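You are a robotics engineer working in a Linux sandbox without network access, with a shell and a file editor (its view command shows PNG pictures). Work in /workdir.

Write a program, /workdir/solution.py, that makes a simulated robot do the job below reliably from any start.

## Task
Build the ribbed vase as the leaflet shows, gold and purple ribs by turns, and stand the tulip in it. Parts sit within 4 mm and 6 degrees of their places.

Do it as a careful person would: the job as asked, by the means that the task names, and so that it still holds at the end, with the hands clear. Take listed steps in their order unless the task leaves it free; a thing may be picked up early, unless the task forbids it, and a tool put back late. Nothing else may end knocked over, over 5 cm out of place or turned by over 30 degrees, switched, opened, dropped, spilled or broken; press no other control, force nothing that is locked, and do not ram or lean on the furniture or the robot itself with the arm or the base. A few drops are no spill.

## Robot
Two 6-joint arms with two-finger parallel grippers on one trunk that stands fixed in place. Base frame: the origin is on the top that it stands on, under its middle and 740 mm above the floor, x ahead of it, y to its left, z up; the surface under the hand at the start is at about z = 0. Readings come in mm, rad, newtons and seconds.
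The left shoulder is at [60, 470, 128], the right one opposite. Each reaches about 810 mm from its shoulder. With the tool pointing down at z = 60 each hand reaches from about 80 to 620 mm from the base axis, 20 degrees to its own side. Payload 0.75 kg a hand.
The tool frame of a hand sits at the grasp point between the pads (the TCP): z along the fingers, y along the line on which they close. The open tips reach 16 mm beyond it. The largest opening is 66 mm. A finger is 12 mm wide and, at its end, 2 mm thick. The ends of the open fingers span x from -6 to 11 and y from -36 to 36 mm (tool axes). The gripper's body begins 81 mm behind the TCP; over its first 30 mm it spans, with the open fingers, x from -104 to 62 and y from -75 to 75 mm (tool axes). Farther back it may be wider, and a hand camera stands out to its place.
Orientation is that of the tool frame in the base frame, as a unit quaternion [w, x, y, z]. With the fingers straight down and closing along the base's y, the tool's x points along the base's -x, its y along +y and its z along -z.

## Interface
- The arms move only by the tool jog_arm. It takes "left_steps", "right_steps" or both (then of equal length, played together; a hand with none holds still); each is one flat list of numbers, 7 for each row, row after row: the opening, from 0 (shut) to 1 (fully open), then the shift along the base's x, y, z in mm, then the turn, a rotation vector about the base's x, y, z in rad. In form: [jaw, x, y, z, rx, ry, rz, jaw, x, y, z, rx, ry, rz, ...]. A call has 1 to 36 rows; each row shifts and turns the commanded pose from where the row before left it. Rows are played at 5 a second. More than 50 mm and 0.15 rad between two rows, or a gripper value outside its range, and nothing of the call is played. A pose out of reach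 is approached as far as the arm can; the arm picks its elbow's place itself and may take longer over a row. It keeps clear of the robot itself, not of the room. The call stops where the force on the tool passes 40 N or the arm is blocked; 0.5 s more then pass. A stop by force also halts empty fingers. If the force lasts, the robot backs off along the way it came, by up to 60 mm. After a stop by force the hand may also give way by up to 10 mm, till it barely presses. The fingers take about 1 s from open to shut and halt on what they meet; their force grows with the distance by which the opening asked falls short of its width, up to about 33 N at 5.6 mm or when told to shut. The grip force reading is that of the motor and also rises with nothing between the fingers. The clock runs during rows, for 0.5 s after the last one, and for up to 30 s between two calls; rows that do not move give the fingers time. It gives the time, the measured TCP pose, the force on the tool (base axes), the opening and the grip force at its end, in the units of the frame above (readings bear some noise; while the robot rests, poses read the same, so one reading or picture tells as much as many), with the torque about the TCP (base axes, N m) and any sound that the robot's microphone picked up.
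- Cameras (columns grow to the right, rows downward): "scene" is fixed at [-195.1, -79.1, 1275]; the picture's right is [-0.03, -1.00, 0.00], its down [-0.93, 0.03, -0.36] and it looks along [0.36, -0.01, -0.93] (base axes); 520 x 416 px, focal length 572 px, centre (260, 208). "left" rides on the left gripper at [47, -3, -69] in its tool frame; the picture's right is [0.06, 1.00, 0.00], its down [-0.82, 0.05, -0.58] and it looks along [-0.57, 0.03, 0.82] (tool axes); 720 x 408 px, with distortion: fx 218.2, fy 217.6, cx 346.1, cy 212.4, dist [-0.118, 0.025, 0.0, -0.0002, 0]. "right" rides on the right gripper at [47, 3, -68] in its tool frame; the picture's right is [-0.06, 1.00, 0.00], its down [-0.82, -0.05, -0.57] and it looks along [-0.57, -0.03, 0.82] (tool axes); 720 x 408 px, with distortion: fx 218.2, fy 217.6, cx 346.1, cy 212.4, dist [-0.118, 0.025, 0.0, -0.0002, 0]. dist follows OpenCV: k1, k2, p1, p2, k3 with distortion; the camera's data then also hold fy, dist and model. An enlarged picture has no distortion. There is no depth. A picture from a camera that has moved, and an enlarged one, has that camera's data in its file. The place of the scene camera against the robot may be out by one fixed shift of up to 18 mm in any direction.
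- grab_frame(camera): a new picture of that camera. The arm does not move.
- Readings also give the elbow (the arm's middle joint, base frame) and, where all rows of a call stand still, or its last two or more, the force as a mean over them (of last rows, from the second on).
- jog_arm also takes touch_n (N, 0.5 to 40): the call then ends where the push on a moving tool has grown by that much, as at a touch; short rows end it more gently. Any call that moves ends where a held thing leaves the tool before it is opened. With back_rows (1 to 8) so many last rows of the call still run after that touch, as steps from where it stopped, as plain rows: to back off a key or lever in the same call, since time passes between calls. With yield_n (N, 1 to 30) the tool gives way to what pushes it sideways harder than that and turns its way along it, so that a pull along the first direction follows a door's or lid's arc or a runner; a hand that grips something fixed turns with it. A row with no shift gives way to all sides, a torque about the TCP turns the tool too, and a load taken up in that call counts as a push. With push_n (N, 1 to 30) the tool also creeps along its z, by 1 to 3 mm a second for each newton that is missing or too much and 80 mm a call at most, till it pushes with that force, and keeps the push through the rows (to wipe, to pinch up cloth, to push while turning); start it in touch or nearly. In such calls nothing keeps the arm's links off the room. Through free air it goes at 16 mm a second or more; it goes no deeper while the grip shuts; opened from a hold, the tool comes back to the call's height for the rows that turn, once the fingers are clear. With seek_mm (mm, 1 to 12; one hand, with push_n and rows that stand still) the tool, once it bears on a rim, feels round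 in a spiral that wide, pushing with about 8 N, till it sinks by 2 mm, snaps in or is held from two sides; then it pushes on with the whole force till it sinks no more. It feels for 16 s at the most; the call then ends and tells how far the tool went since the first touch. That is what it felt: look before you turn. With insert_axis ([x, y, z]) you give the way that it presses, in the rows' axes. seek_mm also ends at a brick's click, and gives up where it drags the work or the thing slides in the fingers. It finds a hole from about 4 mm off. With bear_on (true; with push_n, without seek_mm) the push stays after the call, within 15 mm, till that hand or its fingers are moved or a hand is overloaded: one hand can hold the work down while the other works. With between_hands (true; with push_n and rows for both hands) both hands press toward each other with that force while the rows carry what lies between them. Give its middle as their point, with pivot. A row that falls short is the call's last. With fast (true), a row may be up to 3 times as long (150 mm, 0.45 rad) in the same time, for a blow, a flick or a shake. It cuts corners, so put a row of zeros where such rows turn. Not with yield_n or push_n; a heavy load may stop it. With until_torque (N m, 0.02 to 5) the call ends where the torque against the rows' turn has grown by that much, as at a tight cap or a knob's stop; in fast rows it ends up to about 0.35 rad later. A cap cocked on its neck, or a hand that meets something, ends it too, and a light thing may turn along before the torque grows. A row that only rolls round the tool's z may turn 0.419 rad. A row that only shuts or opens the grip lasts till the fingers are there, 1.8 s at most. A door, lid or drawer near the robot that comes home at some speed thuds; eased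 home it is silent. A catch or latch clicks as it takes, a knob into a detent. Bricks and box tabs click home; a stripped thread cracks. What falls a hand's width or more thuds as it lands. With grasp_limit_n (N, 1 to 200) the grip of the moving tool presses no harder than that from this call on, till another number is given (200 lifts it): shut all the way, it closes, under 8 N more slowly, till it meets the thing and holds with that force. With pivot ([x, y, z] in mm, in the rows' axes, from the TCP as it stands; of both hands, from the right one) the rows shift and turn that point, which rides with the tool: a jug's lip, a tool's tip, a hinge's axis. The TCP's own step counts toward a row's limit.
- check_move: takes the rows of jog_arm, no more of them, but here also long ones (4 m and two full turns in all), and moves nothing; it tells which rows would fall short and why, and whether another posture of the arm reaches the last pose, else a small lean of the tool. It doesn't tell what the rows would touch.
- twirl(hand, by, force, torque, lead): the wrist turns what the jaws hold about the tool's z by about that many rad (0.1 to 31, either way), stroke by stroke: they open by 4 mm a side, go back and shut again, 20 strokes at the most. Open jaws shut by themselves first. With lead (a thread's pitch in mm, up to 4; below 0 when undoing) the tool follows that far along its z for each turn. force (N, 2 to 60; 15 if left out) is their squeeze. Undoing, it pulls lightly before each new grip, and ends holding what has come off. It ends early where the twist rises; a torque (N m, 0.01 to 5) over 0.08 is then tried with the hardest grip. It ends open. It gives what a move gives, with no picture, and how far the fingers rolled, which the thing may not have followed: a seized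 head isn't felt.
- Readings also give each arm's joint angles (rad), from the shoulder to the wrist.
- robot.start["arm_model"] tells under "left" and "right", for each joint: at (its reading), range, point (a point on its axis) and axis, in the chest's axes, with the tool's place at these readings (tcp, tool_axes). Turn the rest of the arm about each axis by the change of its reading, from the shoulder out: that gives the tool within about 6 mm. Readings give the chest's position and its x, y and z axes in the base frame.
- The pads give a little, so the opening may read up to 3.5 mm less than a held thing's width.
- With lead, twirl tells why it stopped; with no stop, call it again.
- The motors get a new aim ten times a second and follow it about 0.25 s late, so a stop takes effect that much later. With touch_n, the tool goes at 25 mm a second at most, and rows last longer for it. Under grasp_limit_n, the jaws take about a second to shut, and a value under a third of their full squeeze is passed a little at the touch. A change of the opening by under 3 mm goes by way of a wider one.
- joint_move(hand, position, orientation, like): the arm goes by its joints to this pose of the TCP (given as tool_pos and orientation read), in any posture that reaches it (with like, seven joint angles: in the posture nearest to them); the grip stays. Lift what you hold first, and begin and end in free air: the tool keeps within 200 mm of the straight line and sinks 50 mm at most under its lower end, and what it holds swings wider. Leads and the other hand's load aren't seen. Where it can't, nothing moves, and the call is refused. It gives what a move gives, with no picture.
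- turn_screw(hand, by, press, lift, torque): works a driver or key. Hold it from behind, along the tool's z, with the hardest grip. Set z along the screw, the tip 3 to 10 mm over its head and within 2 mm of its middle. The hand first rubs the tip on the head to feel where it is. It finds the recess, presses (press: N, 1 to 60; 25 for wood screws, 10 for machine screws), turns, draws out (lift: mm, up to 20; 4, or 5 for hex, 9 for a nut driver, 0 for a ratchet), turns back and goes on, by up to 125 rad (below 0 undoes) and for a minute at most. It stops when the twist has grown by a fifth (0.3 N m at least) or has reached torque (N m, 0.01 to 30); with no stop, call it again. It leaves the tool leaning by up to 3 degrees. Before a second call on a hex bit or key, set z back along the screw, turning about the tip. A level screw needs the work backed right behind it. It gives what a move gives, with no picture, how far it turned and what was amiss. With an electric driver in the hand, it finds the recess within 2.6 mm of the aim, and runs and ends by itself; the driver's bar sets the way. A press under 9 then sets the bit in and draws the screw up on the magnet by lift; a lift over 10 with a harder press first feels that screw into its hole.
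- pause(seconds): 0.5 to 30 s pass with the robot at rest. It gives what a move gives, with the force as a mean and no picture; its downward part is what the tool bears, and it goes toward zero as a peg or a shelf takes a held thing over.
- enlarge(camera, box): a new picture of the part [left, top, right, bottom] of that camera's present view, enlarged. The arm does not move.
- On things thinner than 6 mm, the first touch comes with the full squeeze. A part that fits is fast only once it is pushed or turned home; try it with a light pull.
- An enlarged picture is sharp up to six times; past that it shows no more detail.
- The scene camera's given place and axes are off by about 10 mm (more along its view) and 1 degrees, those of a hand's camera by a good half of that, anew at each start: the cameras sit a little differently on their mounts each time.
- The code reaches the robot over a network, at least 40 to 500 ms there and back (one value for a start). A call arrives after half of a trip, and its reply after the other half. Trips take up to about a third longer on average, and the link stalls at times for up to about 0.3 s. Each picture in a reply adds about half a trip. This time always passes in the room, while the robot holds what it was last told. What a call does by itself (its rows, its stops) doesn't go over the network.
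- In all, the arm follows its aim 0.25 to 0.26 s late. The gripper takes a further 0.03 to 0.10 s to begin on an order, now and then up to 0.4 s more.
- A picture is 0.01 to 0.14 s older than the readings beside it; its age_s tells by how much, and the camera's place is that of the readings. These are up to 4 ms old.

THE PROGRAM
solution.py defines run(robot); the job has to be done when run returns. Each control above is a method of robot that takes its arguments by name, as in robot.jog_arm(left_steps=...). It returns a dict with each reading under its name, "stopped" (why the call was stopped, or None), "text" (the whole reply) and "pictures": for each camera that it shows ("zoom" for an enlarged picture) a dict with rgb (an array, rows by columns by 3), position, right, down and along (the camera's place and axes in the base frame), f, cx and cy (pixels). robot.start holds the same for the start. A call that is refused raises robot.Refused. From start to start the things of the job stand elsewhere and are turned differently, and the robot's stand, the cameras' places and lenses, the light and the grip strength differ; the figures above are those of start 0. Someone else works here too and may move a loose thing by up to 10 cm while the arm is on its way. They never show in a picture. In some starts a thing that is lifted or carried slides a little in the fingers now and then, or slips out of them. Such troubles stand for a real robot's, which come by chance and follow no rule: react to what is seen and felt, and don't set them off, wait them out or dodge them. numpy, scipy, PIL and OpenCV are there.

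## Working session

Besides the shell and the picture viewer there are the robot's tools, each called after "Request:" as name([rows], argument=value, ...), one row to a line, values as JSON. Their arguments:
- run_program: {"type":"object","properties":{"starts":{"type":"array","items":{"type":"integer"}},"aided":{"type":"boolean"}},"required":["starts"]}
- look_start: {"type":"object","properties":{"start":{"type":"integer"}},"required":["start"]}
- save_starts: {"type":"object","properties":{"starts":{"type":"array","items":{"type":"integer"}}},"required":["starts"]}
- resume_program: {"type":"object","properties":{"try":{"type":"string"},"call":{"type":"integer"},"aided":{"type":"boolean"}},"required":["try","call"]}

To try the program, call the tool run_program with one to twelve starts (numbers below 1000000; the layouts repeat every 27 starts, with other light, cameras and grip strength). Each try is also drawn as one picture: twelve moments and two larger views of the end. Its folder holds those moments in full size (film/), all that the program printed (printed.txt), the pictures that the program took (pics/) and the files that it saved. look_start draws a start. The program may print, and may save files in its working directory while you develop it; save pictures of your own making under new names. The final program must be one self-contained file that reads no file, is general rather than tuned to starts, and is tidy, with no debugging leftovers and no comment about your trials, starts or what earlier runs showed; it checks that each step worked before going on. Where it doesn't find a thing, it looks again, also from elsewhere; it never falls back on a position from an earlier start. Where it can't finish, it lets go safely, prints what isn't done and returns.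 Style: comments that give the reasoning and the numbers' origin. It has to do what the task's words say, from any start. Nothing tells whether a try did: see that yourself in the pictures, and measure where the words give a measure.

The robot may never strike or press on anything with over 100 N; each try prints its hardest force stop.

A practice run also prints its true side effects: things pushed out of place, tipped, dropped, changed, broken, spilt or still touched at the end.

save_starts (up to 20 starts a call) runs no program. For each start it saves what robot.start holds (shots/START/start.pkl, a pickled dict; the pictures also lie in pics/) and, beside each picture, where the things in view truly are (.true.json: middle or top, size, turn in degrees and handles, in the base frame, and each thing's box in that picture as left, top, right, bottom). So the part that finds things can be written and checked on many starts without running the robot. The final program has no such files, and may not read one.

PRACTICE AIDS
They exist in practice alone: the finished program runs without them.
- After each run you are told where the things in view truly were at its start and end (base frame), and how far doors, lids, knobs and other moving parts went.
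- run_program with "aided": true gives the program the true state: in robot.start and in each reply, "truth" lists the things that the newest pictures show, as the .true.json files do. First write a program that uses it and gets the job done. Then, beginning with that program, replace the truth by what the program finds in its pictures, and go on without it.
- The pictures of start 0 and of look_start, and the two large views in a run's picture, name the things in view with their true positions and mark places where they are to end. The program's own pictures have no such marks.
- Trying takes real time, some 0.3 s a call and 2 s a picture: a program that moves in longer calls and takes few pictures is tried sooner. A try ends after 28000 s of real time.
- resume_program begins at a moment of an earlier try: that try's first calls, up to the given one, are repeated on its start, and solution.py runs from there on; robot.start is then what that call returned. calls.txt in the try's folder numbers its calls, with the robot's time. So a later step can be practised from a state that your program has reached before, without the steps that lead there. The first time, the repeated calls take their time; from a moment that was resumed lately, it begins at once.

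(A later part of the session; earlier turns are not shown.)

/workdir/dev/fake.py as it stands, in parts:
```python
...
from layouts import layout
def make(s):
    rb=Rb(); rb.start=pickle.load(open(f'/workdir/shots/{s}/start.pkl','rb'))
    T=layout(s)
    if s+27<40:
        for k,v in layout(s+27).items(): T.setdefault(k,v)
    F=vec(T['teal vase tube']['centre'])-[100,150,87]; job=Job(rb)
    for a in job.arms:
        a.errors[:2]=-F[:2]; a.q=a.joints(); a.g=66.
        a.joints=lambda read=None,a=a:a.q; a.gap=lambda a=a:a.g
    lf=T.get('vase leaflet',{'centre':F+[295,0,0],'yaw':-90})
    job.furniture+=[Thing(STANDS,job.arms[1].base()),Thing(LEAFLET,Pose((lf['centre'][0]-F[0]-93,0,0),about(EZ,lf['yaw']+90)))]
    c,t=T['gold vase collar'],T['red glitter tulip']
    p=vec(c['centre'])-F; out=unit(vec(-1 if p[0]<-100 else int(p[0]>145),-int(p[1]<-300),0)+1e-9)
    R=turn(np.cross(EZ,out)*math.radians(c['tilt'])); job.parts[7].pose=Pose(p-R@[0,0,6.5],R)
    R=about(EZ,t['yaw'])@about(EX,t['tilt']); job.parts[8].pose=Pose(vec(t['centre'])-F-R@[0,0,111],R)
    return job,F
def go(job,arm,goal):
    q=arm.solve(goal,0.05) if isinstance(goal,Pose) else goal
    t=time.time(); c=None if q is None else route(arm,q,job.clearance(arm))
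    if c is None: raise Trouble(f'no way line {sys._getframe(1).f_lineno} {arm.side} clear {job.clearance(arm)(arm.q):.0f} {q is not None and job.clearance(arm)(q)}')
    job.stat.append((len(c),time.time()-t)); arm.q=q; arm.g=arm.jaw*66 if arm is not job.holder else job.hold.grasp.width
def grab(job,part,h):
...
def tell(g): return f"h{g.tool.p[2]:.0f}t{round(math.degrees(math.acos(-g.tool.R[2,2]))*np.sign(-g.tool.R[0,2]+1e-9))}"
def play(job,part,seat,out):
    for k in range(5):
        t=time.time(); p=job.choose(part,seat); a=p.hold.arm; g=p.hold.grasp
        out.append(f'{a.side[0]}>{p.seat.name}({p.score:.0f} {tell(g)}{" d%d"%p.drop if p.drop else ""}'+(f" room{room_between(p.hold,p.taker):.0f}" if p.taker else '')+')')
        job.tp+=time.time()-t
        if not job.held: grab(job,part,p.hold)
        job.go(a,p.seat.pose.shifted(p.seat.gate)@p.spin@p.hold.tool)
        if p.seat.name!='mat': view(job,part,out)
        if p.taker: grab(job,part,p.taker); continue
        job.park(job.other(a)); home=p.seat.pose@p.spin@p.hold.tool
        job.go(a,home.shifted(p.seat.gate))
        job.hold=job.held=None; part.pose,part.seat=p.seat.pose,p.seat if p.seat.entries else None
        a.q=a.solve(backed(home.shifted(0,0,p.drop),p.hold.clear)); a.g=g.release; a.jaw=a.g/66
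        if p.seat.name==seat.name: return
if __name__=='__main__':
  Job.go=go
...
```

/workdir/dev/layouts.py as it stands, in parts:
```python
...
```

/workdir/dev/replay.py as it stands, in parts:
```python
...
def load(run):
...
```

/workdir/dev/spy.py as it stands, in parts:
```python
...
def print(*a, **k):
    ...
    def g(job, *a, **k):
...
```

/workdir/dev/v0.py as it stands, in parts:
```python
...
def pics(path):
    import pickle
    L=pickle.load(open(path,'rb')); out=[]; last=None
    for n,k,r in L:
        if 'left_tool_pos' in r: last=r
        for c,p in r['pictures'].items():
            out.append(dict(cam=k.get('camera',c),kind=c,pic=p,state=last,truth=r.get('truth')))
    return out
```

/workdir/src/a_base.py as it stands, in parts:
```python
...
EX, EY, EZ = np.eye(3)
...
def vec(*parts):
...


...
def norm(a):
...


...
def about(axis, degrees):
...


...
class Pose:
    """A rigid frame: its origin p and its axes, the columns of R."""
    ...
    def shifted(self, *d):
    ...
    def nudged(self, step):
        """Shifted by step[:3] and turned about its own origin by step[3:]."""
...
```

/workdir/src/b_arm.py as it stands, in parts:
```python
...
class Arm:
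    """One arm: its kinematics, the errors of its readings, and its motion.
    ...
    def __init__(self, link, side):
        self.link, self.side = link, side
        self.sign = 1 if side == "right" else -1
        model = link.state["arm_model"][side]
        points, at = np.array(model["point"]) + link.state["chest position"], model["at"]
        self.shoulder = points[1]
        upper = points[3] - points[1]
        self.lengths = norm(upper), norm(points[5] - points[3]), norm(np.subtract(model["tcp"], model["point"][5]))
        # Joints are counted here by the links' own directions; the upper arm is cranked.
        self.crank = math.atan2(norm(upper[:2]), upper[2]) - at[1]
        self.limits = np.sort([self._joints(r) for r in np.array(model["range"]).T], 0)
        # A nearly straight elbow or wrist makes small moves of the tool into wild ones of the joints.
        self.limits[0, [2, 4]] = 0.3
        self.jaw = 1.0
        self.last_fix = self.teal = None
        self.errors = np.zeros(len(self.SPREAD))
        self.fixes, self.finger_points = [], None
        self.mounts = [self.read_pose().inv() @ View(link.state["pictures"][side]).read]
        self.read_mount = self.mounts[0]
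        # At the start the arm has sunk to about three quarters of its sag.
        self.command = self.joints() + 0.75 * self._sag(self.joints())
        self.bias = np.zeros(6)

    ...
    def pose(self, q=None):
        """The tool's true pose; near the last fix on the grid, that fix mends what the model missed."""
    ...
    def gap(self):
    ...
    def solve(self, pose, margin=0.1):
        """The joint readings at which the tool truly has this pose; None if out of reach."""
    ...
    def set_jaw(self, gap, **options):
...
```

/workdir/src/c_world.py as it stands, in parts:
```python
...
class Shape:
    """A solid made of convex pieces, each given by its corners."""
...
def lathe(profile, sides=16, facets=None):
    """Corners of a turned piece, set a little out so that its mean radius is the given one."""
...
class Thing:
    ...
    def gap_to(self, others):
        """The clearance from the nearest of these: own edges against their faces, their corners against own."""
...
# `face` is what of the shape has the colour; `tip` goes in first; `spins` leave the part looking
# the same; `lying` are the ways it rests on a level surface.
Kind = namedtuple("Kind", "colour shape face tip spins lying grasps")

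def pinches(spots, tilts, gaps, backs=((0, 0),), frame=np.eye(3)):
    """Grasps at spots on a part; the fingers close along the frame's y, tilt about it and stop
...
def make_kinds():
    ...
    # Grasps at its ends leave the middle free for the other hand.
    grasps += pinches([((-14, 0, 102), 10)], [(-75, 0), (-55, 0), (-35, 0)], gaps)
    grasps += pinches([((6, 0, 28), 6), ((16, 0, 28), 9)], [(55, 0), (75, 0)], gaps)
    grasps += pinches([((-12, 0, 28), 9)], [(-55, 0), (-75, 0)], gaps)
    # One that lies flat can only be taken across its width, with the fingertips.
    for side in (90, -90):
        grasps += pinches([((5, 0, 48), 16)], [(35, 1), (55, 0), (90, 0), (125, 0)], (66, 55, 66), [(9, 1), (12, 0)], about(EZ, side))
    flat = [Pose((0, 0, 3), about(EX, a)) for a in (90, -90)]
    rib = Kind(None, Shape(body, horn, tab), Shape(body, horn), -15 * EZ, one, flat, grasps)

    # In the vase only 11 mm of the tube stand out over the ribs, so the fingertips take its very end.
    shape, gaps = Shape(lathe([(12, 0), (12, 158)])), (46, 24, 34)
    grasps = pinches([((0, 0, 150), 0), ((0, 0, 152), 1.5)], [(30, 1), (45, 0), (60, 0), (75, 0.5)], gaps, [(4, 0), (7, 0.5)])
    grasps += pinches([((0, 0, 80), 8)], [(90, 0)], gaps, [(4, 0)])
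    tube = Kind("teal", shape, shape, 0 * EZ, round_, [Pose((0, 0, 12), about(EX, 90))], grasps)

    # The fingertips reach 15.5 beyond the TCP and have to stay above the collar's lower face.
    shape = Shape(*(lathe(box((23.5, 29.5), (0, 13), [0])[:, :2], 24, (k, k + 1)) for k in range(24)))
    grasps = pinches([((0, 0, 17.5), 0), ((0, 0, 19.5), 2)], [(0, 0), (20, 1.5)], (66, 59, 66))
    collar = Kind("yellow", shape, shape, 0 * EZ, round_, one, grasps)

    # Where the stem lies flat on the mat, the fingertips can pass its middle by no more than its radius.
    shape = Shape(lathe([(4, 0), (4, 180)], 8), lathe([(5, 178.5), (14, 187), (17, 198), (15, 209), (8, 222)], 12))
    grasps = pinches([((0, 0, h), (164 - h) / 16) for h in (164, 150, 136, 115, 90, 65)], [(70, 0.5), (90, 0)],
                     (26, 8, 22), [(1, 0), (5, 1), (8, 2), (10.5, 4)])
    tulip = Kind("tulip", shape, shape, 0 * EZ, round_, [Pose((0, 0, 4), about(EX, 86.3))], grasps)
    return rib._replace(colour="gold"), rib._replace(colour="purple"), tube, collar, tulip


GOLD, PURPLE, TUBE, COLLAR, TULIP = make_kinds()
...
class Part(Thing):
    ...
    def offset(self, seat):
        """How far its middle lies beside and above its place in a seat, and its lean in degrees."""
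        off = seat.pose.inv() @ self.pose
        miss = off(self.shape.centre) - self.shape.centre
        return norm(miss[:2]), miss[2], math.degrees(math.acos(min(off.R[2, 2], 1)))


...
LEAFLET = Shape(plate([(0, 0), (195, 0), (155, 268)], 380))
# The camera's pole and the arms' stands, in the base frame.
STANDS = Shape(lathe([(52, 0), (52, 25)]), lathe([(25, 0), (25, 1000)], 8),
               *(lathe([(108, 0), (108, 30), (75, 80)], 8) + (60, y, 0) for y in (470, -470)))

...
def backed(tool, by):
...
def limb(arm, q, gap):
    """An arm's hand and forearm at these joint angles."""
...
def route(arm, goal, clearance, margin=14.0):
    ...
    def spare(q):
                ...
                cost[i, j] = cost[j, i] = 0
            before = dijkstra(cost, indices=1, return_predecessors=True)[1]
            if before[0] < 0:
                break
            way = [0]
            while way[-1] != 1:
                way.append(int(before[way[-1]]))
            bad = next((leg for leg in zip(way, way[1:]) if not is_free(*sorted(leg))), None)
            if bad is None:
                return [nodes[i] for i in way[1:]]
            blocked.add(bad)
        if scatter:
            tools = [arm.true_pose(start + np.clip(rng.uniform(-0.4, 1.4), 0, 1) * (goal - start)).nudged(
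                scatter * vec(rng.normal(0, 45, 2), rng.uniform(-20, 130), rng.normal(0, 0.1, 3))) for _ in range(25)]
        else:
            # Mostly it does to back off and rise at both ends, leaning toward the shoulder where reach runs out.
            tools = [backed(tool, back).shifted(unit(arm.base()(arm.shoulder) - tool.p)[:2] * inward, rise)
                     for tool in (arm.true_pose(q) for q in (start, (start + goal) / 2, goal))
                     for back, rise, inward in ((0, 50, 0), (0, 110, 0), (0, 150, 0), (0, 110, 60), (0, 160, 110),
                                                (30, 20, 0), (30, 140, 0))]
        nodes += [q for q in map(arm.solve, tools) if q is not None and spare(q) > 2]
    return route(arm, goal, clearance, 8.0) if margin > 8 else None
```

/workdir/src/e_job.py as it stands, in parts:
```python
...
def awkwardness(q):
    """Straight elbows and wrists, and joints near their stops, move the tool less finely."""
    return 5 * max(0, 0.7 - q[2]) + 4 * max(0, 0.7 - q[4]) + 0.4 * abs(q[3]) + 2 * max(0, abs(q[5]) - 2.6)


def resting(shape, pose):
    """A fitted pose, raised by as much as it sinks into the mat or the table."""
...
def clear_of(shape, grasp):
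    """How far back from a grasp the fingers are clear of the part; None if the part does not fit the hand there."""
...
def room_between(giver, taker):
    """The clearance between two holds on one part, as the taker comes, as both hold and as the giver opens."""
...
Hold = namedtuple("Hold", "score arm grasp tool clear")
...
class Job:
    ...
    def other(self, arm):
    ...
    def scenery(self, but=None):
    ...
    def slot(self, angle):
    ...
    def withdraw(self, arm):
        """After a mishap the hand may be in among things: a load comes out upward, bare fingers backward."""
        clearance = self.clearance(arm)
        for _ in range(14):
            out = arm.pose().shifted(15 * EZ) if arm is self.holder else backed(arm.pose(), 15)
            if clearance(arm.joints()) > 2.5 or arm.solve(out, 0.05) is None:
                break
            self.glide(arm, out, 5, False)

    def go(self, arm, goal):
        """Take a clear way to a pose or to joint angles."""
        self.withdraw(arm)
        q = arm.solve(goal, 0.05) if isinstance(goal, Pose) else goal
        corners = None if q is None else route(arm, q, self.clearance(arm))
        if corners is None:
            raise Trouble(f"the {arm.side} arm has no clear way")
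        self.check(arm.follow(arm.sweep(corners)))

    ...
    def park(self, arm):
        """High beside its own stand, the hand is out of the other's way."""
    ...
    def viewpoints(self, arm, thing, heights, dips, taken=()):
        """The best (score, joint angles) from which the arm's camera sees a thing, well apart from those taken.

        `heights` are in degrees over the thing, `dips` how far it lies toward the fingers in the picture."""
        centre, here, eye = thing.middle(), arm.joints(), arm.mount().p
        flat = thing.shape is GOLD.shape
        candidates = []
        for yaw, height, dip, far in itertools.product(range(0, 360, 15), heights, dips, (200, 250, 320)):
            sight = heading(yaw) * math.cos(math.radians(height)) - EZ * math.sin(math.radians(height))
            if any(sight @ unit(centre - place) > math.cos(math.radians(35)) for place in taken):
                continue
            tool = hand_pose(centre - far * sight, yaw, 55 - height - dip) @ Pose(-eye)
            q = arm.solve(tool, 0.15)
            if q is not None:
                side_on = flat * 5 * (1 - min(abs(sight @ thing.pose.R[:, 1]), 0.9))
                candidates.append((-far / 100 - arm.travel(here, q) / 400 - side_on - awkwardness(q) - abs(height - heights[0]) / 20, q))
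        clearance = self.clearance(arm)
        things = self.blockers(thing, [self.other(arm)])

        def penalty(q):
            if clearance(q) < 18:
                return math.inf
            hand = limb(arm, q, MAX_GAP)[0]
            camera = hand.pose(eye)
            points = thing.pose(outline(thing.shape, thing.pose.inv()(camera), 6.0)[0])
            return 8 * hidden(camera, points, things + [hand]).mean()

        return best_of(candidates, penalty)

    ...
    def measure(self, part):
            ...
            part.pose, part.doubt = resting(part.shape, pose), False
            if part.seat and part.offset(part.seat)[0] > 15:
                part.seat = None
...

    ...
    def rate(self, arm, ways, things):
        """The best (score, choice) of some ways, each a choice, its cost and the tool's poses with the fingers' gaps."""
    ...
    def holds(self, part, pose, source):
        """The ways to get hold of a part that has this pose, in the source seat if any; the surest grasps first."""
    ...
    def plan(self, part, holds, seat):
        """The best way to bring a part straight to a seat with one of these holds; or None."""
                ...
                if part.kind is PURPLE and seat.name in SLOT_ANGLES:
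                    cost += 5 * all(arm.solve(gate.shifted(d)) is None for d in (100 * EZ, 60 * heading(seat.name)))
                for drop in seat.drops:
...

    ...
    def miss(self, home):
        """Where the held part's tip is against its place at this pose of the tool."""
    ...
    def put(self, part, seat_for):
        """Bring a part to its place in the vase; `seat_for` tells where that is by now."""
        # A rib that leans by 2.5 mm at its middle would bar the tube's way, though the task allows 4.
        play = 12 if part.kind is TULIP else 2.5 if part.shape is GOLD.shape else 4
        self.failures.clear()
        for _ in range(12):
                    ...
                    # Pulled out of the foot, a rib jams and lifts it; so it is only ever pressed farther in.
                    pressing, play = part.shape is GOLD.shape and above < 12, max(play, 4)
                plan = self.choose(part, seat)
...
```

```bash
cd /workdir; python3 - <<'E'
def sub(p,a,b,n=1):
    s=open(p).read(); assert s.count(a)>=1,(p,a); open(p,'w').write(s.replace(a,b) if n==0 else s.replace(a,b,n))
J='src/e_job.py'; W='src/c_world.py'; A='src/b_arm.py'
sub(J,'''    """Straight elbows and wrists, and joints near their stops, move the tool less finely."""
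    return 5 * max(0, 0.7 - q[2]) + 4 * max(0, 0.7 - q[4]) + 0.4 * abs(q[3]) + 2 * max(0, abs(q[5]) - 2.6)''',
'''    """Straight elbows and wrists, and joints near their stops, move the tool less finely.

    An elbow bent by under 0.55 rad has less than 15 mm of reach to spare."""
    return (5 * max(0, 0.7 - q[2]) + 50 * max(0, 0.55 - q[2]) + 4 * max(0, 0.7 - q[4])
            + 0.4 * abs(q[3]) + 2 * max(0, abs(q[5]) - 2.6))''')
sub(J,'''        candidates = []
        for choice, cost, stops in ways:
            qs = list(itertools.takewhile(lambda q: q is not None, (arm.solve(tool) for tool, _ in stops)))''',
'''        # A plan made ahead keeps some of the joints' travel in hand for what the grip then turns out to be.
        candidates, margin = [], 0.04 if arm is self.holder else 0.12
        for choice, cost, stops in ways:
            qs = list(itertools.takewhile(lambda q: q is not None, (arm.solve(tool, margin) for tool, _ in stops)))''')
sub(J,'arm.solve(out, 0.05)','arm.solve(out, 0.03)')
sub(J,'arm.solve(goal, 0.05)','arm.solve(goal, 0.03)')
sub(J,'cost += 5 * all(','cost += 12 * all(')
sub(W,'''# The camera's pole and the arms' stands, in the base frame.
STANDS = Shape(lathe([(52, 0), (52, 25)]), lathe([(25, 0), (25, 1000)], 8),
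               *(lathe([(108, 0), (108, 30), (75, 80)], 8) + (60, y, 0) for y in (470, -470)))''',
'''# The camera's pole and the arms' stands in the base frame; their feet are 30 mm too large, as the robot itself shuns them by so much.
STANDS = Shape(lathe([(82, 0), (82, 35), (55, 55)]), lathe([(30, 0), (30, 1000)], 8),
               *(lathe([(138, 0), (138, 45), (100, 105)], 12) + (60, y, 0) for y in (470, -470)))''')
sub(W,'''            if bad is None:
                return [nodes[i] for i in way[1:]]''','''            if bad is None:
                arm.trail += [nodes[i] for i in way[:-1]]
                return [nodes[i] for i in way[1:]]''')
sub(W,'''        nodes += [q for q in map(arm.solve, tools) if q is not None and spare(q) > 2]''',
'''        # The way it came is a way out, too.
        nodes += [q for q in [*map(arm.solve, tools), *arm.trail[-8:] * (scatter == 0.6)] if q is not None and spare(q) > 0]''')
sub(A,"self.fixes, self.finger_points = [], None","self.fixes, self.trail, self.finger_points = [], [], None")
# tolerances by kind
sub(W,'''# the same; `lying` are the ways it rests on a level surface.
Kind = namedtuple("Kind", "colour shape face tip spins lying grasps")''','''# the same; `lying` are the ways it rests on a level surface; `play` is how far its middle may
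# be measured off its place, along its own x and y.
Kind = namedtuple("Kind", "colour shape face tip spins lying grasps play", defaults=[(4, 4)])''')
sub(W,'''    rib = Kind(None, Shape(body, horn, tab), Shape(body, horn), -15 * EZ, one, flat, grasps)''',
'''    # Leaning inward by 2.5 mm it would bar the tube's way; sideways the slot lets it lean by 2 mm at most.
    rib = Kind(None, Shape(body, horn, tab), Shape(body, horn), -15 * EZ, one, flat, grasps, (2.5, 5))''')
sub(W,'''about(EX, 86.3))], grasps)''','''about(EX, 86.3))], grasps, (12, 12))''')
sub(W,'''        """How far its middle lies beside and above its place in a seat, and its lean in degrees."""''',
'''        """How far its middle lies beside its place in a seat, in units of its play, and above it; and its lean in degrees."""''')
sub(W,"return norm(miss[:2]), miss[2]","return norm(miss[:2] / self.kind.play), miss[2]")
sub(J,"part.offset(part.seat)[0] > 15","part.offset(part.seat)[0] > 4")
sub(J,'''        # A rib that leans by 2.5 mm at its middle would bar the tube's way, though the task allows 4.
        play = 12 if part.kind is TULIP else 2.5 if part.shape is GOLD.shape else 4
''','''        play = 1
''')
sub(J,"above < 12, max(play, 4)","above < 12, 1.5")
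E
grep -n "play" src/*.py
```

```text
src/c_world.py:104:# the same; `lying` are the ways it rests on a level surface; `play` is how far its middle may
src/c_world.py:106:Kind = namedtuple("Kind", "colour shape face tip spins lying grasps play", defaults=[(4, 4)])
src/c_world.py:175:        """How far its middle lies beside its place in a seat, in units of its play, and above it; and its lean in degrees."""
src/c_world.py:178:        return norm(miss[:2] / self.kind.play), miss[2], math.degrees(math.acos(min(off.R[2, 2], 1)))
src/e_job.py:304:        """The foot has a millimetre and two degrees of play between its stops, and each rib stirs it."""
src/e_job.py:617:        play = 1
src/e_job.py:627:                    if beside < play and abs(above) < 3.5 and lean < 6:
src/e_job.py:630:                    pressing, play = part.shape is GOLD.shape and above < 12, 1.5
```

```bash
cd /workdir; python3 - <<'E'
p='dev/fake.py'; s=open(p).read()
s=s.replace("a.errors[:2]=-F[:2]; a.q","a.errors[:2]=-F[:2]; a.errors[4:14]=RNG.normal(0,0.7*Arm.SPREAD[4:14]); a.q")
s=s.replace("def make(s):\n","def make(s):\n    global RNG; RNG=np.random.default_rng(s); s%=27\n")
s=s.replace("arm.solve(goal,0.05)","arm.solve(goal,0.03)").replace(",0.05)",",-0.1)")
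s=s.replace("        if p.taker: grab(job,part,p.taker); continue\n        job.park(job.other(a)); home=p.seat.pose@p.spin@p.hold.tool\n",
"""        if p.taker: grab(job,part,p.taker); continue
        job.park(job.other(a))
        job.grip=Pose().nudged(RNG.normal(0,vec(1.5,0.5,1.5,0.005,0.02,0.005)))@job.grip
        p=job.plan(part,job.holds(part,part.pose,None),p.seat)
        if p is None: out.append('REPLAN'); continue
        home=p.seat.pose@p.spin@p.hold.tool
""")
open(p,'w').write(s)
E
export OMP_NUM_THREADS=1 OPENBLAS_NUM_THREADS=1; (python3 dev/fake.py 2 25 5 1 3 0 4 6 7 8 9 10 11 12 > /tmp/f1.txt 2>&1 &) ; (python3 dev/fake.py 16 18 13 14 15 17 19 20 21 22 23 24 26 > /tmp/f2.txt 2>&1 &); sleep 570; cat /tmp/f1.txt /tmp/f2.txt
```

```text
2 [215. -50.] l>270(-1 h60t-15) l>30(-2 h60t30) l>150(-0 h60t0) r>air(-9 h102t-55 room10) l>90(-5 h60t45) v-10 v-11 r>330(-2 h60t30) v-11 r>210(-2 h60t30) v-11 l>tube(-3 h154t60 d8) r>collar(-4 h20t20) r>air(-4 h90t90 room23) l>tulip(-4 h164t90 d8) | legs 5 t route 54 plan 91 all 156
25 [215. -50.] l>270(-1 h60t-15) l>30(-2 h60t30) l>150(-0 h60t0) r>air(-9 h102t-55 room10) l>90(-5 h60t45) v-10 v-11 r>330(-2 h60t30) v-11 r>210(-2 h60t30) v-11 l>tube(-3 h154t60 d8) r>collar(-1 h18t0) r>tulip(-5 h164t90 d8) | legs 3 t route 31 plan 32 all 73
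5 [ 215. -100.] r>270(-0 h60t0) v-10 v-11 l>air(-5 h28t-55 room15) r>30(-5 h80t30) v-10 l>150(-1 h60t15) r>90(-5 h70t15) v-9 v-10 r>330(-2 h60t30) v-10 r>210(-2 h60t30) v-12 r>tube(-4 h154t60 d8) r>collar(-1 h18t0) r>tulip(-6 h164t90 d8) | legs 4 t route 71 plan 36 all 115
1 [315. -50.] l>270(-5 h90t-30) l>air(-8 h28t-75 room13) r>30(-7 h90t0) l>150(-1 h60t15) r>air(-8 h102t-35 room9) l>90(-6 h60t45) v-9 r>330(-2 h60t30) v-11 r>210(-2 h60t30) v-10 r>tube(-4 h154t60 d8) r>collar(-1 h18t0) r>air(-4 h90t90 room23) l>tulip(-5 h164t90 d15) | legs 3 t route 50 plan 97 all 159
16 [ 215. -100.] r>270(-0 h60t0) v-10 v-11 l>air(-5 h28t-55 room15) r>30(-5 h80t30) v-10 l>150(-1 h60t15) v-9 r>90(-5 h70t15) v-10 v-10 r>330(-2 h60t30) v-10 r>210(-2 h60t30) v-12 r>tube(-4 h154t60 d8) r>collar(-4 h18t20) r>air(-4 h90t90 room23) l>tulip(-5 h164t90 d15) | legs 4 t route 65 plan 88 all 161
18 [315. -50.] l>270(-4 h90t-30) l>air(-9 h28t-75 room13) r>30(-8 h90t0) l>150(-1 h60t15) r>air(-9 h102t-35 room9) l>90(-6 h60t45) v-9 r>330(-2 h60t30) v-11 r>210(-2 h60t30) v-11 r>tube(-4 h154t60 d8) r>collar(-1 h18t0) r>tulip(-3 h164t90 d8) | legs 3 t route 35 plan 30 all 73
13 [215. -50.] l>270(-1 h60t-15) l>30(-2 h60t30) l>150(-0 h60t0) r>air(-12 h28t-55 room15) l>90(-4 h80t30) v-10 v-11 r>330(-2 h60t30) v-11 r>210(-2 h60t30) v-11 l>tube(-4 h154t60 d8) r>collar(-1 h18t0) r>tulip(-3 h164t90 d8) | legs 4 t route 44 plan 29 all 83
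14 [ 265. -100.] r>270(-2 h70t15) l>air(-4 h28t-75 room18) r>30(-4 h70t15) v-10 l>150(-1 h60t15) r>90(-8 h90t0) v-10 v-10 r>330(-2 h60t30) v-11 r>210(-2 h60t30) v-10 r>tube(-4 h154t60 d8) NOVIEW r>collar(-1 h18t0) r>tulip(-4 h166t70 d15) NOVIEW | legs 3 t route 55 plan 34 all 97
15 [215. -50.] l>270(-1 h60t-15) l>30(-2 h60t30) l>150(-0 h60t0) r>air(-12 h28t-55 room15) l>90(-4 h80t30) v-10 v-11 r>330(-2 h60t30) v-10 r>210(-2 h60t30) v-10 r>tube(-4 h154t60 d8) r>collar(-4 h20t20) r>tulip(-6 h164t90 d8) | legs 4 t route 54 plan 37 all 102
```

```bash
cd /workdir; cat > dev/drop_tpl.py <<'E'


# ======================= development only: let a part fall
_DROPS = DROPS
_follow, _job = Arm.follow, []
_put2 = Job.put
def _put_d(job, part, *a):
    if not _job:
        _job.append(job); job._drops = list(_DROPS.get(tuple(job.link.robot.start["left_tool_pos"]), []))
    job._carry = 0
    return _put2(job, part, *a)
Job.put = _put_d
def _follow_d(arm, path, free=True):
    job = _job and _job[0]
    if job and job.holder is arm:
        job._carry += 1
        for d in job._drops:
            if job.parts[d[0]] is job.held and job._carry == d[1]:
                job._drops.remove(d); k = max(1, int(len(path) * d[2]))
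                _follow(arm, path[:k], free); arm.set_jaw(arm.gap() + 10); arm.set_jaw(0)
                print(f"DROPPED {job.held.name} at {(arm.pose() @ job.grip)(job.held.shape.centre)} call {len(job.link.robot.log) - 1}", file=_log, flush=True)
                path = path[k:] or path[-1:]
                break
    return _follow(arm, path, free)
Arm.follow = _follow_d
E
cat > dev/mkdrop.py <<'E'
# mkdrop.py "start:part,carry,frac;part,carry,frac" ...
import sys,pickle
D={}
for a in sys.argv[1:]:
    s,r=a.split(':'); st=pickle.load(open(f'/workdir/shots/{s}/start.pkl','rb'))
    D[tuple(st['left_tool_pos'])]=[eval(x) for x in r.split(';')]
open('/workdir/dev/drop.py','w').write(open('/workdir/dev/drop_tpl.py').read().replace('= DROPS','= '+repr(D)))
E
sleep 560; cat /tmp/f1.txt /tmp/f2.txt | tail -n +1 | cut -c1-330
```

```text
2 [215. -50.] l>270(-1 h60t-15) l>30(-2 h60t30) l>150(-0 h60t0) r>air(-9 h102t-55 room10) l>90(-5 h60t45) v-10 v-11 r>330(-2 h60t30) v-11 r>210(-2 h60t30) v-11 l>tube(-3 h154t60 d8) r>collar(-4 h20t20) r>air(-4 h90t90 room23) l>tulip(-4 h164t90 d8) | legs 5 t route 54 plan 91 all 156
25 [215. -50.] l>270(-1 h60t-15) l>30(-2 h60t30) l>150(-0 h60t0) r>air(-9 h102t-55 room10) l>90(-5 h60t45) v-10 v-11 r>330(-2 h60t30) v-11 r>210(-2 h60t30) v-11 l>tube(-3 h154t60 d8) r>collar(-1 h18t0) r>tulip(-5 h164t90 d8) | legs 3 t route 31 plan 32 all 73
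5 [ 215. -100.] r>270(-0 h60t0) v-10 v-11 l>air(-5 h28t-55 room15) r>30(-5 h80t30) v-10 l>150(-1 h60t15) r>90(-5 h70t15) v-9 v-10 r>330(-2 h60t30) v-10 r>210(-2 h60t30) v-12 r>tube(-4 h154t60 d8) r>collar(-1 h18t0) r>tulip(-6 h164t90 d8) | legs 4 t route 71 plan 36 all 115
1 [315. -50.] l>270(-5 h90t-30) l>air(-8 h28t-75 room13) r>30(-7 h90t0) l>150(-1 h60t15) r>air(-8 h102t-35 room9) l>90(-6 h60t45) v-9 r>330(-2 h60t30) v-11 r>210(-2 h60t30) v-10 r>tube(-4 h154t60 d8) r>collar(-1 h18t0) r>air(-4 h90t90 room23) l>tulip(-5 h164t90 d15) | legs 3 t route 50 plan 97 all 159
3 [215.   0.] l>270(-1 h60t-15) l>30(-0 h60t0) v-11 l>150(-0 h60t0) v-9 r>air(-9 h102t-35 room30) l>90(-8 h28t55) v-10 r>330(-2 h60t30) v-11 r>210(-2 h60t30) v-10 r>tube(-4 h154t60 d8) l>collar(-1 h18t0) r>tulip(-4 h164t90 d8) | legs 3 t route 36 plan 39 all 84
0 [ 265. -100.] r>270(-2 h70t15) v-9 v-9 l>air(-3 h28t-75 room18) r>30(-4 h70t15) v-10 l>150(-1 h60t15) r>90(-9 h90t0) v-10 v-10 r>330(-2 h60t30) v-11 r>210(-2 h60t30) v-9 r>tube(-3 h154t60 d8) NOVIEW r>collar(-1 h18t0) r>air(-4 h65t90 room30) l>tulip(-5 h164t90 d15) | legs 3 t route 55 plan 84 all 146
4 [ 265. -100.] r>270(-2 h70t15) l>air(-3 h28t-75 room18) r>30(-4 h70t15) v-10 l>150(-1 h60t15) r>90(-8 h90t0) v-9 v-9 r>330(-2 h60t30) v-11 r>210(-2 h60t30) v-10 r>tube(-3 h154t60 d8) r>collar(-4 h18t20) r>tulip(-7 h150t90 d22) NOVIEW | legs 3 t route 66 plan 41 all 113
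6 [ 265. -100.] r>270(-2 h70t15) l>air(-4 h28t-75 room18) r>30(-4 h70t15) v-10 l>150(-1 h60t15) r>90(-8 h90t0) v-10 v-10 r>330(-2 h60t30) v-11 r>210(-2 h60t30) v-9 r>tube(-3 h154t60 d8) NOVIEW r>collar(-1 h18t0) r>tulip(-4 h164t90 d8) NOVIEW | legs 3 t route 54 plan 34 all 95
7 [ 265. -100.] r>270(-2 h70t15) v-9 v-9 l>air(-4 h28t-75 room18) r>30(-4 h70t15) v-10 l>150(-1 h60t15) r>90(-8 h90t0) v-10 v-10 r>330(-2 h60t30) v-11 r>210(-2 h60t30) v-10 r>tube(-3 h154t60 d8) NOVIEW r>collar(-1 h18t0) r>tulip(-5 h167t70 d8) NOVIEW | legs 3 t route 57 plan 32 all 96
8 [215. -50.] l>270(-1 h60t-15) l>30(-2 h60t30) v-9 l>150(-0 h60t0) r>air(-12 h28t-55 room15) l>90(-4 h80t30) v-10 v-11 r>330(-2 h60t30) v-10 r>210(-2 h60t30) v-10 r>tube(-3 h154t60 d8) r>collar(-1 h18t0) r>tulip(-8 h150t90 d22) | legs 4 t route 36 plan 39 all 85
16 [ 215. -100.] r>270(-0 h60t0) v-10 v-11 l>air(-5 h28t-55 room15) r>30(-5 h80t30) v-10 l>150(-1 h60t15) v-9 r>90(-5 h70t15) v-10 v-10 r>330(-2 h60t30) v-10 r>210(-2 h60t30) v-12 r>tube(-4 h154t60 d8) r>collar(-4 h18t20) r>air(-4 h90t90 room23) l>tulip(-5 h164t90 d15) | legs 4 t route 65 plan 88 all 161
18 [315. -50.] l>270(-4 h90t-30) l>air(-9 h28t-75 room13) r>30(-8 h90t0) l>150(-1 h60t15) r>air(-9 h102t-35 room9) l>90(-6 h60t45) v-9 r>330(-2 h60t30) v-11 r>210(-2 h60t30) v-11 r>tube(-4 h154t60 d8) r>collar(-1 h18t0) r>tulip(-3 h164t90 d8) | legs 3 t route 35 plan 30 all 73
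13 [215. -50.] l>270(-1 h60t-15) l>30(-2 h60t30) l>150(-0 h60t0) r>air(-12 h28t-55 room15) l>90(-4 h80t30) v-10 v-11 r>330(-2 h60t30) v-11 r>210(-2 h60t30) v-11 l>tube(-4 h154t60 d8) r>collar(-1 h18t0) r>tulip(-3 h164t90 d8) | legs 4 t route 44 plan 29 all 83
14 [ 265. -100.] r>270(-2 h70t15) l>air(-4 h28t-75 room18) r>30(-4 h70t15) v-10 l>150(-1 h60t15) r>90(-8 h90t0) v-10 v-10 r>330(-2 h60t30) v-11 r>210(-2 h60t30) v-10 r>tube(-4 h154t60 d8) NOVIEW r>collar(-1 h18t0) r>tulip(-4 h166t70 d15) NOVIEW | legs 3 t route 55 plan 34 all 97
15 [215. -50.] l>270(-1 h60t-15) l>30(-2 h60t30) l>150(-0 h60t0) r>air(-12 h28t-55 room15) l>90(-4 h80t30) v-10 v-11 r>330(-2 h60t30) v-10 r>210(-2 h60t30) v-10 r>tube(-4 h154t60 d8) r>collar(-4 h20t20) r>tulip(-6 h164t90 d8) | legs 4 t route 54 plan 37 all 102
17 [ 265. -100.] r>270(-2 h70t15) l>air(-4 h28t-75 room18) r>30(-4 h70t15) v-10 l>150(-1 h60t15) r>90(-8 h90t0) v-10 v-10 r>330(-2 h60t30) v-11 r>210(-2 h60t30) v-9 r>tube(-3 h154t60 d8) NOVIEW r>collar(-4 h20t20) r>tulip(-3 h164t90 d8) | legs 3 t route 56 plan 37 all 100
19 [ 265. -100.] r>270(-2 h70t15) v-9 v-9 l>air(-4 h28t-75 room18) r>30(-4 h70t15) v-10 l>150(-1 h60t15) r>90(-8 h90t0) v-9 v-9 r>330(-2 h60t30) v-11 r>210(-2 h60t30) v-10 r>tube(-4 h154t60 d8) NOVIEW r>collar(-1 h18t0) r>tulip(-11 h164t90 d8) NOVIEW | legs 3 t route 54 plan 42 all 102
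20 [ 265. -100.] r>270(-2 h70t15) l>air(-3 h28t-75 room18) r>30(-4 h70t15) v-10 l>150(-1 h60t15) v-9 r>90(-8 h90t0) v-9 v-10 r>330(-2 h60t30) v-11 r>210(-2 h60t30) v-9 r>tube(-3 h154t60 d8) NOVIEW r>collar(-1 h18t0) r>tulip(-3 h164t90 d8) | legs 4 t route 59 plan 34 all 100
21 [ 215. -100.] r>270(-0 h60t0) v-10 v-11 no grasp brings the gold rib 2 to its place | legs 2 t route 2 plan 0 all 6
22 [ 265. -100.] r>270(-2 h70t15) v-9 v-9 l>air(-4 h28t-75 room18) r>30(-4 h70t15) v-10 l>150(-1 h60t15) r>90(-8 h90t0) v-9 v-10 r>330(-1 h60t30) v-10 r>210(-2 h60t30) v-10 r>tube(-3 h154t60 d8) NOVIEW r>collar(-1 h18t0) r>tulip(-3 h164t90 d8) | legs 3 t route 54 plan 35 all 95
23 [215. -50.] l>270(-1 h60t-15) l>30(-2 h60t30) l>150(-0 h60t0) r>air(-9 h102t-55 room10) l>90(-5 h60t45) v-10 v-11 r>330(-2 h60t30) v-11 r>210(-2 h60t30) v-11 r>tube(-4 h154t60 d8) r>collar(-1 h18t0) r>air(-4 h90t90 room23) l>tulip(-5 h164t90 d15) | legs 5 t route 46 plan 95 all 153
24 [215. -50.] l>270(-1 h60t-15) l>30(-2 h60t30) l>150(-0 h60t0) r>air(-12 h28t-55 room15) l>90(-4 h80t30) v-10 v-11 r>330(-2 h60t30) v-10 r>210(-2 h60t30) v-10 l>tube(-3 h154t60 d8) r>collar(-1 h18t0) r>tulip(-6 h164t90 d8) | legs 4 t route 36 plan 37 all 83
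```

Request:
save_starts(starts=[100,101,102,103,104,105,106,107,108,109,110,111,112,113,114,115,116,117])

```text
shots/100: start.pkl, pics/000_scene.true.json, pics/000_right.true.json, pics/000_left.true.json
shots/101: start.pkl, pics/000_scene.true.json, pics/000_right.true.json, pics/000_left.true.json
shots/102: start.pkl, pics/000_scene.true.json, pics/000_right.true.json, pics/000_left.true.json
shots/103: start.pkl, pics/000_scene.true.json, pics/000_right.true.json, pics/000_left.true.json
shots/104: start.pkl, pics/000_scene.true.json, pics/000_right.true.json, pics/000_left.true.json
shots/105: start.pkl, pics/000_scene.true.json, pics/000_right.true.json, pics/000_left.true.json
shots/106: start.pkl, pics/000_scene.true.json, pics/000_right.true.json, pics/000_left.true.json
shots/107: start.pkl, pics/000_scene.true.json, pics/000_right.true.json, pics/000_left.true.json
shots/108: start.pkl, pics/000_scene.true.json, pics/000_right.true.json, pics/000_left.true.json
shots/109: start.pkl, pics/000_scene.true.json, pics/000_right.true.json, pics/000_left.true.json
shots/110: start.pkl, pics/000_scene.true.json, pics/000_right.true.json, pics/000_left.true.json
shots/111: start.pkl, pics/000_scene.true.json, pics/000_right.true.json, pics/000_left.true.json
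shots/112: start.pkl, pics/000_scene.true.json, pics/000_right.true.json, pics/000_left.true.json
shots/113: start.pkl, pics/000_scene.true.json, pics/000_right.true.json, pics/000_left.true.json
shots/114: start.pkl, pics/000_scene.true.json, pics/000_right.true.json, pics/000_left.true.json
shots/115: start.pkl, pics/000_scene.true.json, pics/000_right.true.json, pics/000_left.true.json
shots/116: start.pkl, pics/000_scene.true.json, pics/000_right.true.json, pics/000_left.true.json
shots/117: start.pkl, pics/000_scene.true.json, pics/000_right.true.json, pics/000_left.true.json
```

```bash
cd /workdir; tail -4 /tmp/f1.txt | cut -c1-330; tail -1 /tmp/f2.txt | cut -c1-330; cat > /tmp/t5.py <<'E'
__name__='x'; exec(open('/workdir/dev/fake.py').read())
job,F=make(21); Job.go=go; job.stat=[]; job.tp=0; out=[]
play(job,job.parts[0],job.slot(270),out); print(out)
part=job.parts[1]; seat=job.slot(30)
hs=list(job.holds(part,part.pose,part.seat)); print([(h.arm.side[0],tell(h.grasp),round(h.score)) for h in hs])
for a in job.arms:
    print(a.side,[(tell(g),round(p.score)) for g in GOLD.grasps if clear_of(part.shape,g) and (p:=job.plan(part,[Hold(0,a,g,g.tool,clear_of(part.shape,g))],seat))])
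E
python3 /tmp/t5.py
```

```text
7 [ 265. -100.] r>270(-2 h70t15) v-9 v-9 l>air(-4 h28t-75 room18) r>30(-4 h70t15) v-10 l>150(-1 h60t15) r>90(-8 h90t0) v-10 v-10 r>330(-2 h60t30) v-11 r>210(-2 h60t30) v-10 r>tube(-3 h154t60 d8) NOVIEW r>collar(-1 h18t0) r>tulip(-5 h167t70 d8) NOVIEW | legs 3 t route 57 plan 32 all 96
8 [215. -50.] l>270(-1 h60t-15) l>30(-2 h60t30) v-9 l>150(-0 h60t0) r>air(-12 h28t-55 room15) l>90(-4 h80t30) v-10 v-11 r>330(-2 h60t30) v-10 r>210(-2 h60t30) v-10 r>tube(-3 h154t60 d8) r>collar(-1 h18t0) r>tulip(-8 h150t90 d22) | legs 4 t route 36 plan 39 all 85
9 [ 215. -100.] r>270(-0 h60t0) v-10 v-11 l>air(-5 h28t-55 room15) r>30(-5 h80t30) v-10 l>150(-1 h60t15) r>90(-4 h80t15) v-10 v-11 r>330(-2 h60t30) v-10 r>210(-2 h60t30) v-12 r>tube(-3 h154t60 d8) r>collar(-1 h18t0) r>tulip(-6 h164t90 d8) | legs 3 t route 65 plan 45 all 118
10 [ 265. -100.] r>270(-2 h70t15) v-9 v-9 l>air(-3 h28t-75 room18) r>30(-4 h70t15) v-10 l>150(-1 h60t15) r>90(-8 h90t0) v-10 v-10 r>330(-2 h60t30) v-11 r>210(-2 h60t30) v-10 r>tube(-4 h154t60 d8) r>collar(-1 h18t0) r>tulip(-3 h164t90 d8) NOVIEW | legs 3 t route 56 plan 38 all 101
26 [ 265. -100.] r>270(-2 h70t15) v-9 v-9 l>air(-3 h28t-75 room18) r>30(-4 h70t15) v-10 l>150(-1 h60t15) r>90(-9 h90t0) v-10 v-10 REPLAN r>rack -135(-6 h90t0) NOVIEW r>90(-9 h90t0) v-10 v-10 r>330(-1 h60t30) v-11 r>210(-2 h60t30) v-10 r>tube(-3 h154t60 d8) NOVIEW r>collar(-2 h18t20) r>air(-4 h90t90 room23) l>tulip(-5 h164t90 d15
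['r>270(-0 h60t0)', 'v-10', 'v-11']
[('l', 'h60t0', 0), ('l', 'h60t-15', 0), ('l', 'h60t-15', 0), ('l', 'h60t15', -7), ('l', 'h60t15', -2), ('l', 'h70t0', 0), ('l', 'h70t0', 0), ('l', 'h60t-30', 0), ('l', 'h60t30', -13), ('l', 'h60t30', 0), ('l', 'h70t-15', 0), ('l', 'h70t-15', 0), ('l', 'h70t15', -6), ('l', 'h70t15', 0), ('l', 'h60t0', 0), ('l', 'h80t0', 0), ('l', 'h80t0', 0), ('l', 'h60t-45', 0), ('l', 'h60t45', -8), ('l', 'h70t-30', 0), ('l', 'h70t-30', 0), ('l', 'h70t30', -10), ('l', 'h70t30', 0), ('l', 'h60t-15', 0), ('l', 'h60t-15', 0), ('l', 'h60t15', -7), ('l', 'h60t15', 0), ('l', 'h80t-15', 0), ('l', 'h80t-15', 0), ('l', 'h80t15', -6), ('l', 'h80t15', 0), ('l', 'h70t0', 0), ('l', 'h70t0', 0), ('l', 'h90t0', 0), ('l', 'h90t0', 0), ('l', 'h70t-45', 0), ('l', 'h70t-45', 0), ('l', 'h70t45', -1), ('l', 'h60t-30', 0), ('l', 'h60t-30', 0), ('l', 'h60t30', -13), ('l', 'h60t30', -1), ('l', 'h80t-30', 0), ('l', 'h80t-30', 0), ('l', 'h80t30', -7), ('l', 'h80t30', 0), ('l', 'h70t-15', 0), ('l', 'h70t-15', 0), ('l', 'h70t15', -6), ('l', 'h70t15', 0), ('l', 'h90t-15', 0), ('l', 'h90t-15', 0), ('l', 'h90t15', 0), ('l', 'h90t15', 0), ('l', 'h80t0', 0), ('l', 'h80t0', 0), ('l', 'h60t-45', 0), ('l', 'h80t-45', 0), ('l', 'h80t-45', 0), ('l', 'h80t45', -8), ('l', 'h80t45', 0), ('l', 'h70t-30', 0), ('l', 'h70t-30', 0), ('l', 'h70t30', -10), ('l', 'h70t30', 0), ('l', 'h90t-30', 0), ('l', 'h90t-30', 0), ('l', 'h90t30', -7), ('l', 'h90t30', 0), ('l', 'h80t-15', 0), ('l', 'h80t-15', 0), ('l', 'h80t15', -6), ('l', 'h80t15', 0), ('l', 'h90t0', 0), ('l', 'h90t0', 0), ('l', 'h70t-45', 0), ('l', 'h70t-45', 0), ('l', 'h70t45', -5), ('l', 'h90t-45', 0), ('l', 'h90t-45', 0), ('l', 'h90t45', -8), ('l', 'h90t45', 0), ('l', 'h80t-30', 0), ('l', 'h80t-30', 0), ('l', 'h80t30', -8), ('l', 'h80t30', 0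), ('l', 'h90t-15', 0), ('l', 'h90t-15', 0), ('l', 'h90t15', 0), ('l', 'h90t15', 0), ('l', 'h80t-45', 0), ('l', 'h80t-45', 0), ('l', 'h80t45', -9), ('l', 'h80t45', 0), ('l', 'h90t-30', 0), ('l', 'h90t-30', 0), ('l', 'h90t30', -7), ('l', 'h90t30', 0), ('l', 'h90t-45', 0), ('l', 'h90t-45', 0), ('l', 'h90t45', -8), ('l', 'h90t45', 0), ('l', 'h28t-55', 0), ('l', 'h102t-75', -7), ('l', 'h102t-75', -15), ('l', 'h102t-55', 0), ('l', 'h102t-55', 0), ('l', 'h102t-35', 0), ('l', 'h102t-35', 0), ('l', 'h58t35', -1), ('r', 'h58t35', -1), ('l', 'h58t35', -1), ('r', 'h58t35', 0), ('l', 'h55t35', 0), ('r', 'h55t35', 0), ('l', 'h55t35', -1), ('r', 'h55t35', 0)]
left [('h55t35', -19), ('h55t35', -19), ('h58t35', -18), ('h58t35', -18)]
right [('h60t0', 0), ('h60t15', -1), ('h60t15', -1), ('h70t-15', -22), ('h70t0', -4), ('h70t0', -1), ('h70t15', -2), ('h70t15', -2), ('h80t-15', -18), ('h80t-15', -18), ('h80t0', -2), ('h80t0', -2), ('h80t15', -2), ('h80t15', -2), ('h90t-15', -15), ('h90t-15', -15), ('h90t0', -3), ('h90t0', -3), ('h90t15', -3), ('h90t15', -3), ('h60t-15', -11), ('h60t0', -2), ('h60t15', -2), ('h60t15', -2), ('h70t-15', -7), ('h70t0', -5), ('h70t0', -2), ('h70t15', -3), ('h70t15', -3), ('h80t-15', -10), ('h80t-15', -6), ('h80t0', -3), ('h80t0', -3), ('h80t15', -4), ('h80t15', -4), ('h90t-15', -5), ('h90t-15', -5), ('h90t0', -4), ('h90t0', -4), ('h90t15', -5), ('h90t15', -5), ('h55t35', -18), ('h55t35', -18), ('h58t35', -17), ('h58t35', -17)]
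```

```bash
cd /workdir; cat > /tmp/t6.py <<'E'
__name__='x'; exec(open('/workdir/dev/fake.py').read())
gaps=26,5.5,17
job,F=make(21); Job.go=go; job.stat=[]; job.tp=0; out=[]
play(job,job.parts[0],job.slot(270),out)
part=job.parts[1]; seat=job.slot(30)
T=[(x,h,t,f) for x,h in ((0,70),(0,80),(0,90),(6,80),(6,90)) for t in (0,15) for f in (0,1)]
print(' '*30,' '.join(f'{x},{h},{t},{f}'.rjust(9) for x,h,t,f in T))
things=job.scenery(part)
for spot in ((-12,0,28),(-12,0,16),(-15,0,20)):
  for tilt in (-35,-45,-55,-65,-75):
    for k,g in enumerate(pinches([(spot,0)],[(tilt,0)],gaps)):
        cl=clear_of(part.shape,g)
        if not cl: print(spot,tilt,k,'no fit'); continue
        tool=part.pose@g.tool
        sc=job.rate(job.arms[0],[(1,0,[(backed(tool,cl),26),(tool,26),(tool.shifted(0,0,32),5.5)])],things)[0]
        if sc<-99: continue
        rooms=[]
        for x,h,t,f in T:
            g2=pinches([((x,0,h),0)],[(t,0)],gaps)[f]
            rooms.append(room_between(Hold(0,0,g,g.tool,0),Hold(0,0,g2,g2.tool,0)))
        print(f'{spot} {tilt} {k} {sc:.0f}'.ljust(30),' '.join(f'{r:.0f}'.rjust(9) for r in rooms))
a=job.arms[1]
for g in pinches([((0,0,80),0)],[(30,0)],gaps):
    home=seat.pose@g.tool
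    for tool,gap in [(home.shifted(seat.gate), 5), (home.shifted(0, 0, seat.gate[2] - 6), 5),(home, 17), (backed(home, clear_of(part.shape,g)), 17)]:
        q0=a.solve(tool,-1); print(q0 is not None and (np.round(q0,2).tolist(),[(i,round(g)) for i,t in enumerate(things) if (g:=limb(a,q0,gap)[0].gap_to([t]))<12]))
E
python3 /tmp/t6.py
```

```text
                                0,70,0,0  0,70,0,1 0,70,15,0 0,70,15,1  0,80,0,0  0,80,0,1 0,80,15,0 0,80,15,1  0,90,0,0  0,90,0,1 0,90,15,0 0,90,15,1  6,80,0,0  6,80,0,1 6,80,15,0 6,80,15,1  6,90,0,0  6,90,0,1 6,90,15,0 6,90,15,1
(-12, 0, 28) -35 0 -0                -20       -22       -18       -17       -19       -28       -13       -15       -18       -28       -16       -19       -16       -28       -14       -12       -21       -26       -14       -14
(-12, 0, 28) -35 1 no fit
(-12, 0, 28) -45 0 -0                -15       -19       -17        -7       -18       -17       -21        -1       -15       -17       -14        -1       -21       -16       -19        -0       -15       -12       -18        -0
(-12, 0, 28) -45 1 no fit
(-12, 0, 28) -55 0 -0                -14       -10        -5        -0       -17        -3       -10        -0       -21        -0       -12         5       -12        -0        -5        -0       -18        -0        -9         7
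(-12, 0, 28) -65 0 -1                 -5        -0         9         6        -5        -0         6        14        -8        -0         5        24        -5        -0        11        16        -5        -0         9        25
(-12, 0, 16) -35 0 no fit
(-12, 0, 16) -35 1 no fit
(-12, 0, 16) -45 1 no fit
(-15, 0, 20) -35 0 no fit
(-15, 0, 20) -35 1 no fit
(-15, 0, 20) -45 0 -7                -21       -16       -20        -0       -14       -13       -18        -0       -15       -15       -11        -3       -18       -12       -21        -0       -11       -11       -15         2
(-15, 0, 20) -45 1 no fit
(-15, 0, 20) -55 0 -5                -14        -3        -6        -0       -19        -0       -12         3       -20        -0        -4        12       -14        -0        -7         6       -20        -0        -0        12
([1.0, 0.85, 0.72, 0.31, 2.05, 0.47], [])
([1.01, 0.78, 0.86, 0.31, 1.98, 0.47], [])
([1.01, 0.8, 0.93, 0.31, 1.9, 0.45], [])
([0.99, 0.89, 0.6, 0.32, 2.13, 0.49], [])
([1.0, 0.85, 0.72, 0.31, 2.05, -2.67], [])
([1.01, 0.78, 0.87, 0.31, 1.98, -2.67], [])
([1.01, 0.8, 0.93, 0.31, 1.9, -2.69], [])
([0.99, 0.87, 0.67, 0.32, 2.08, -2.67], [])
```

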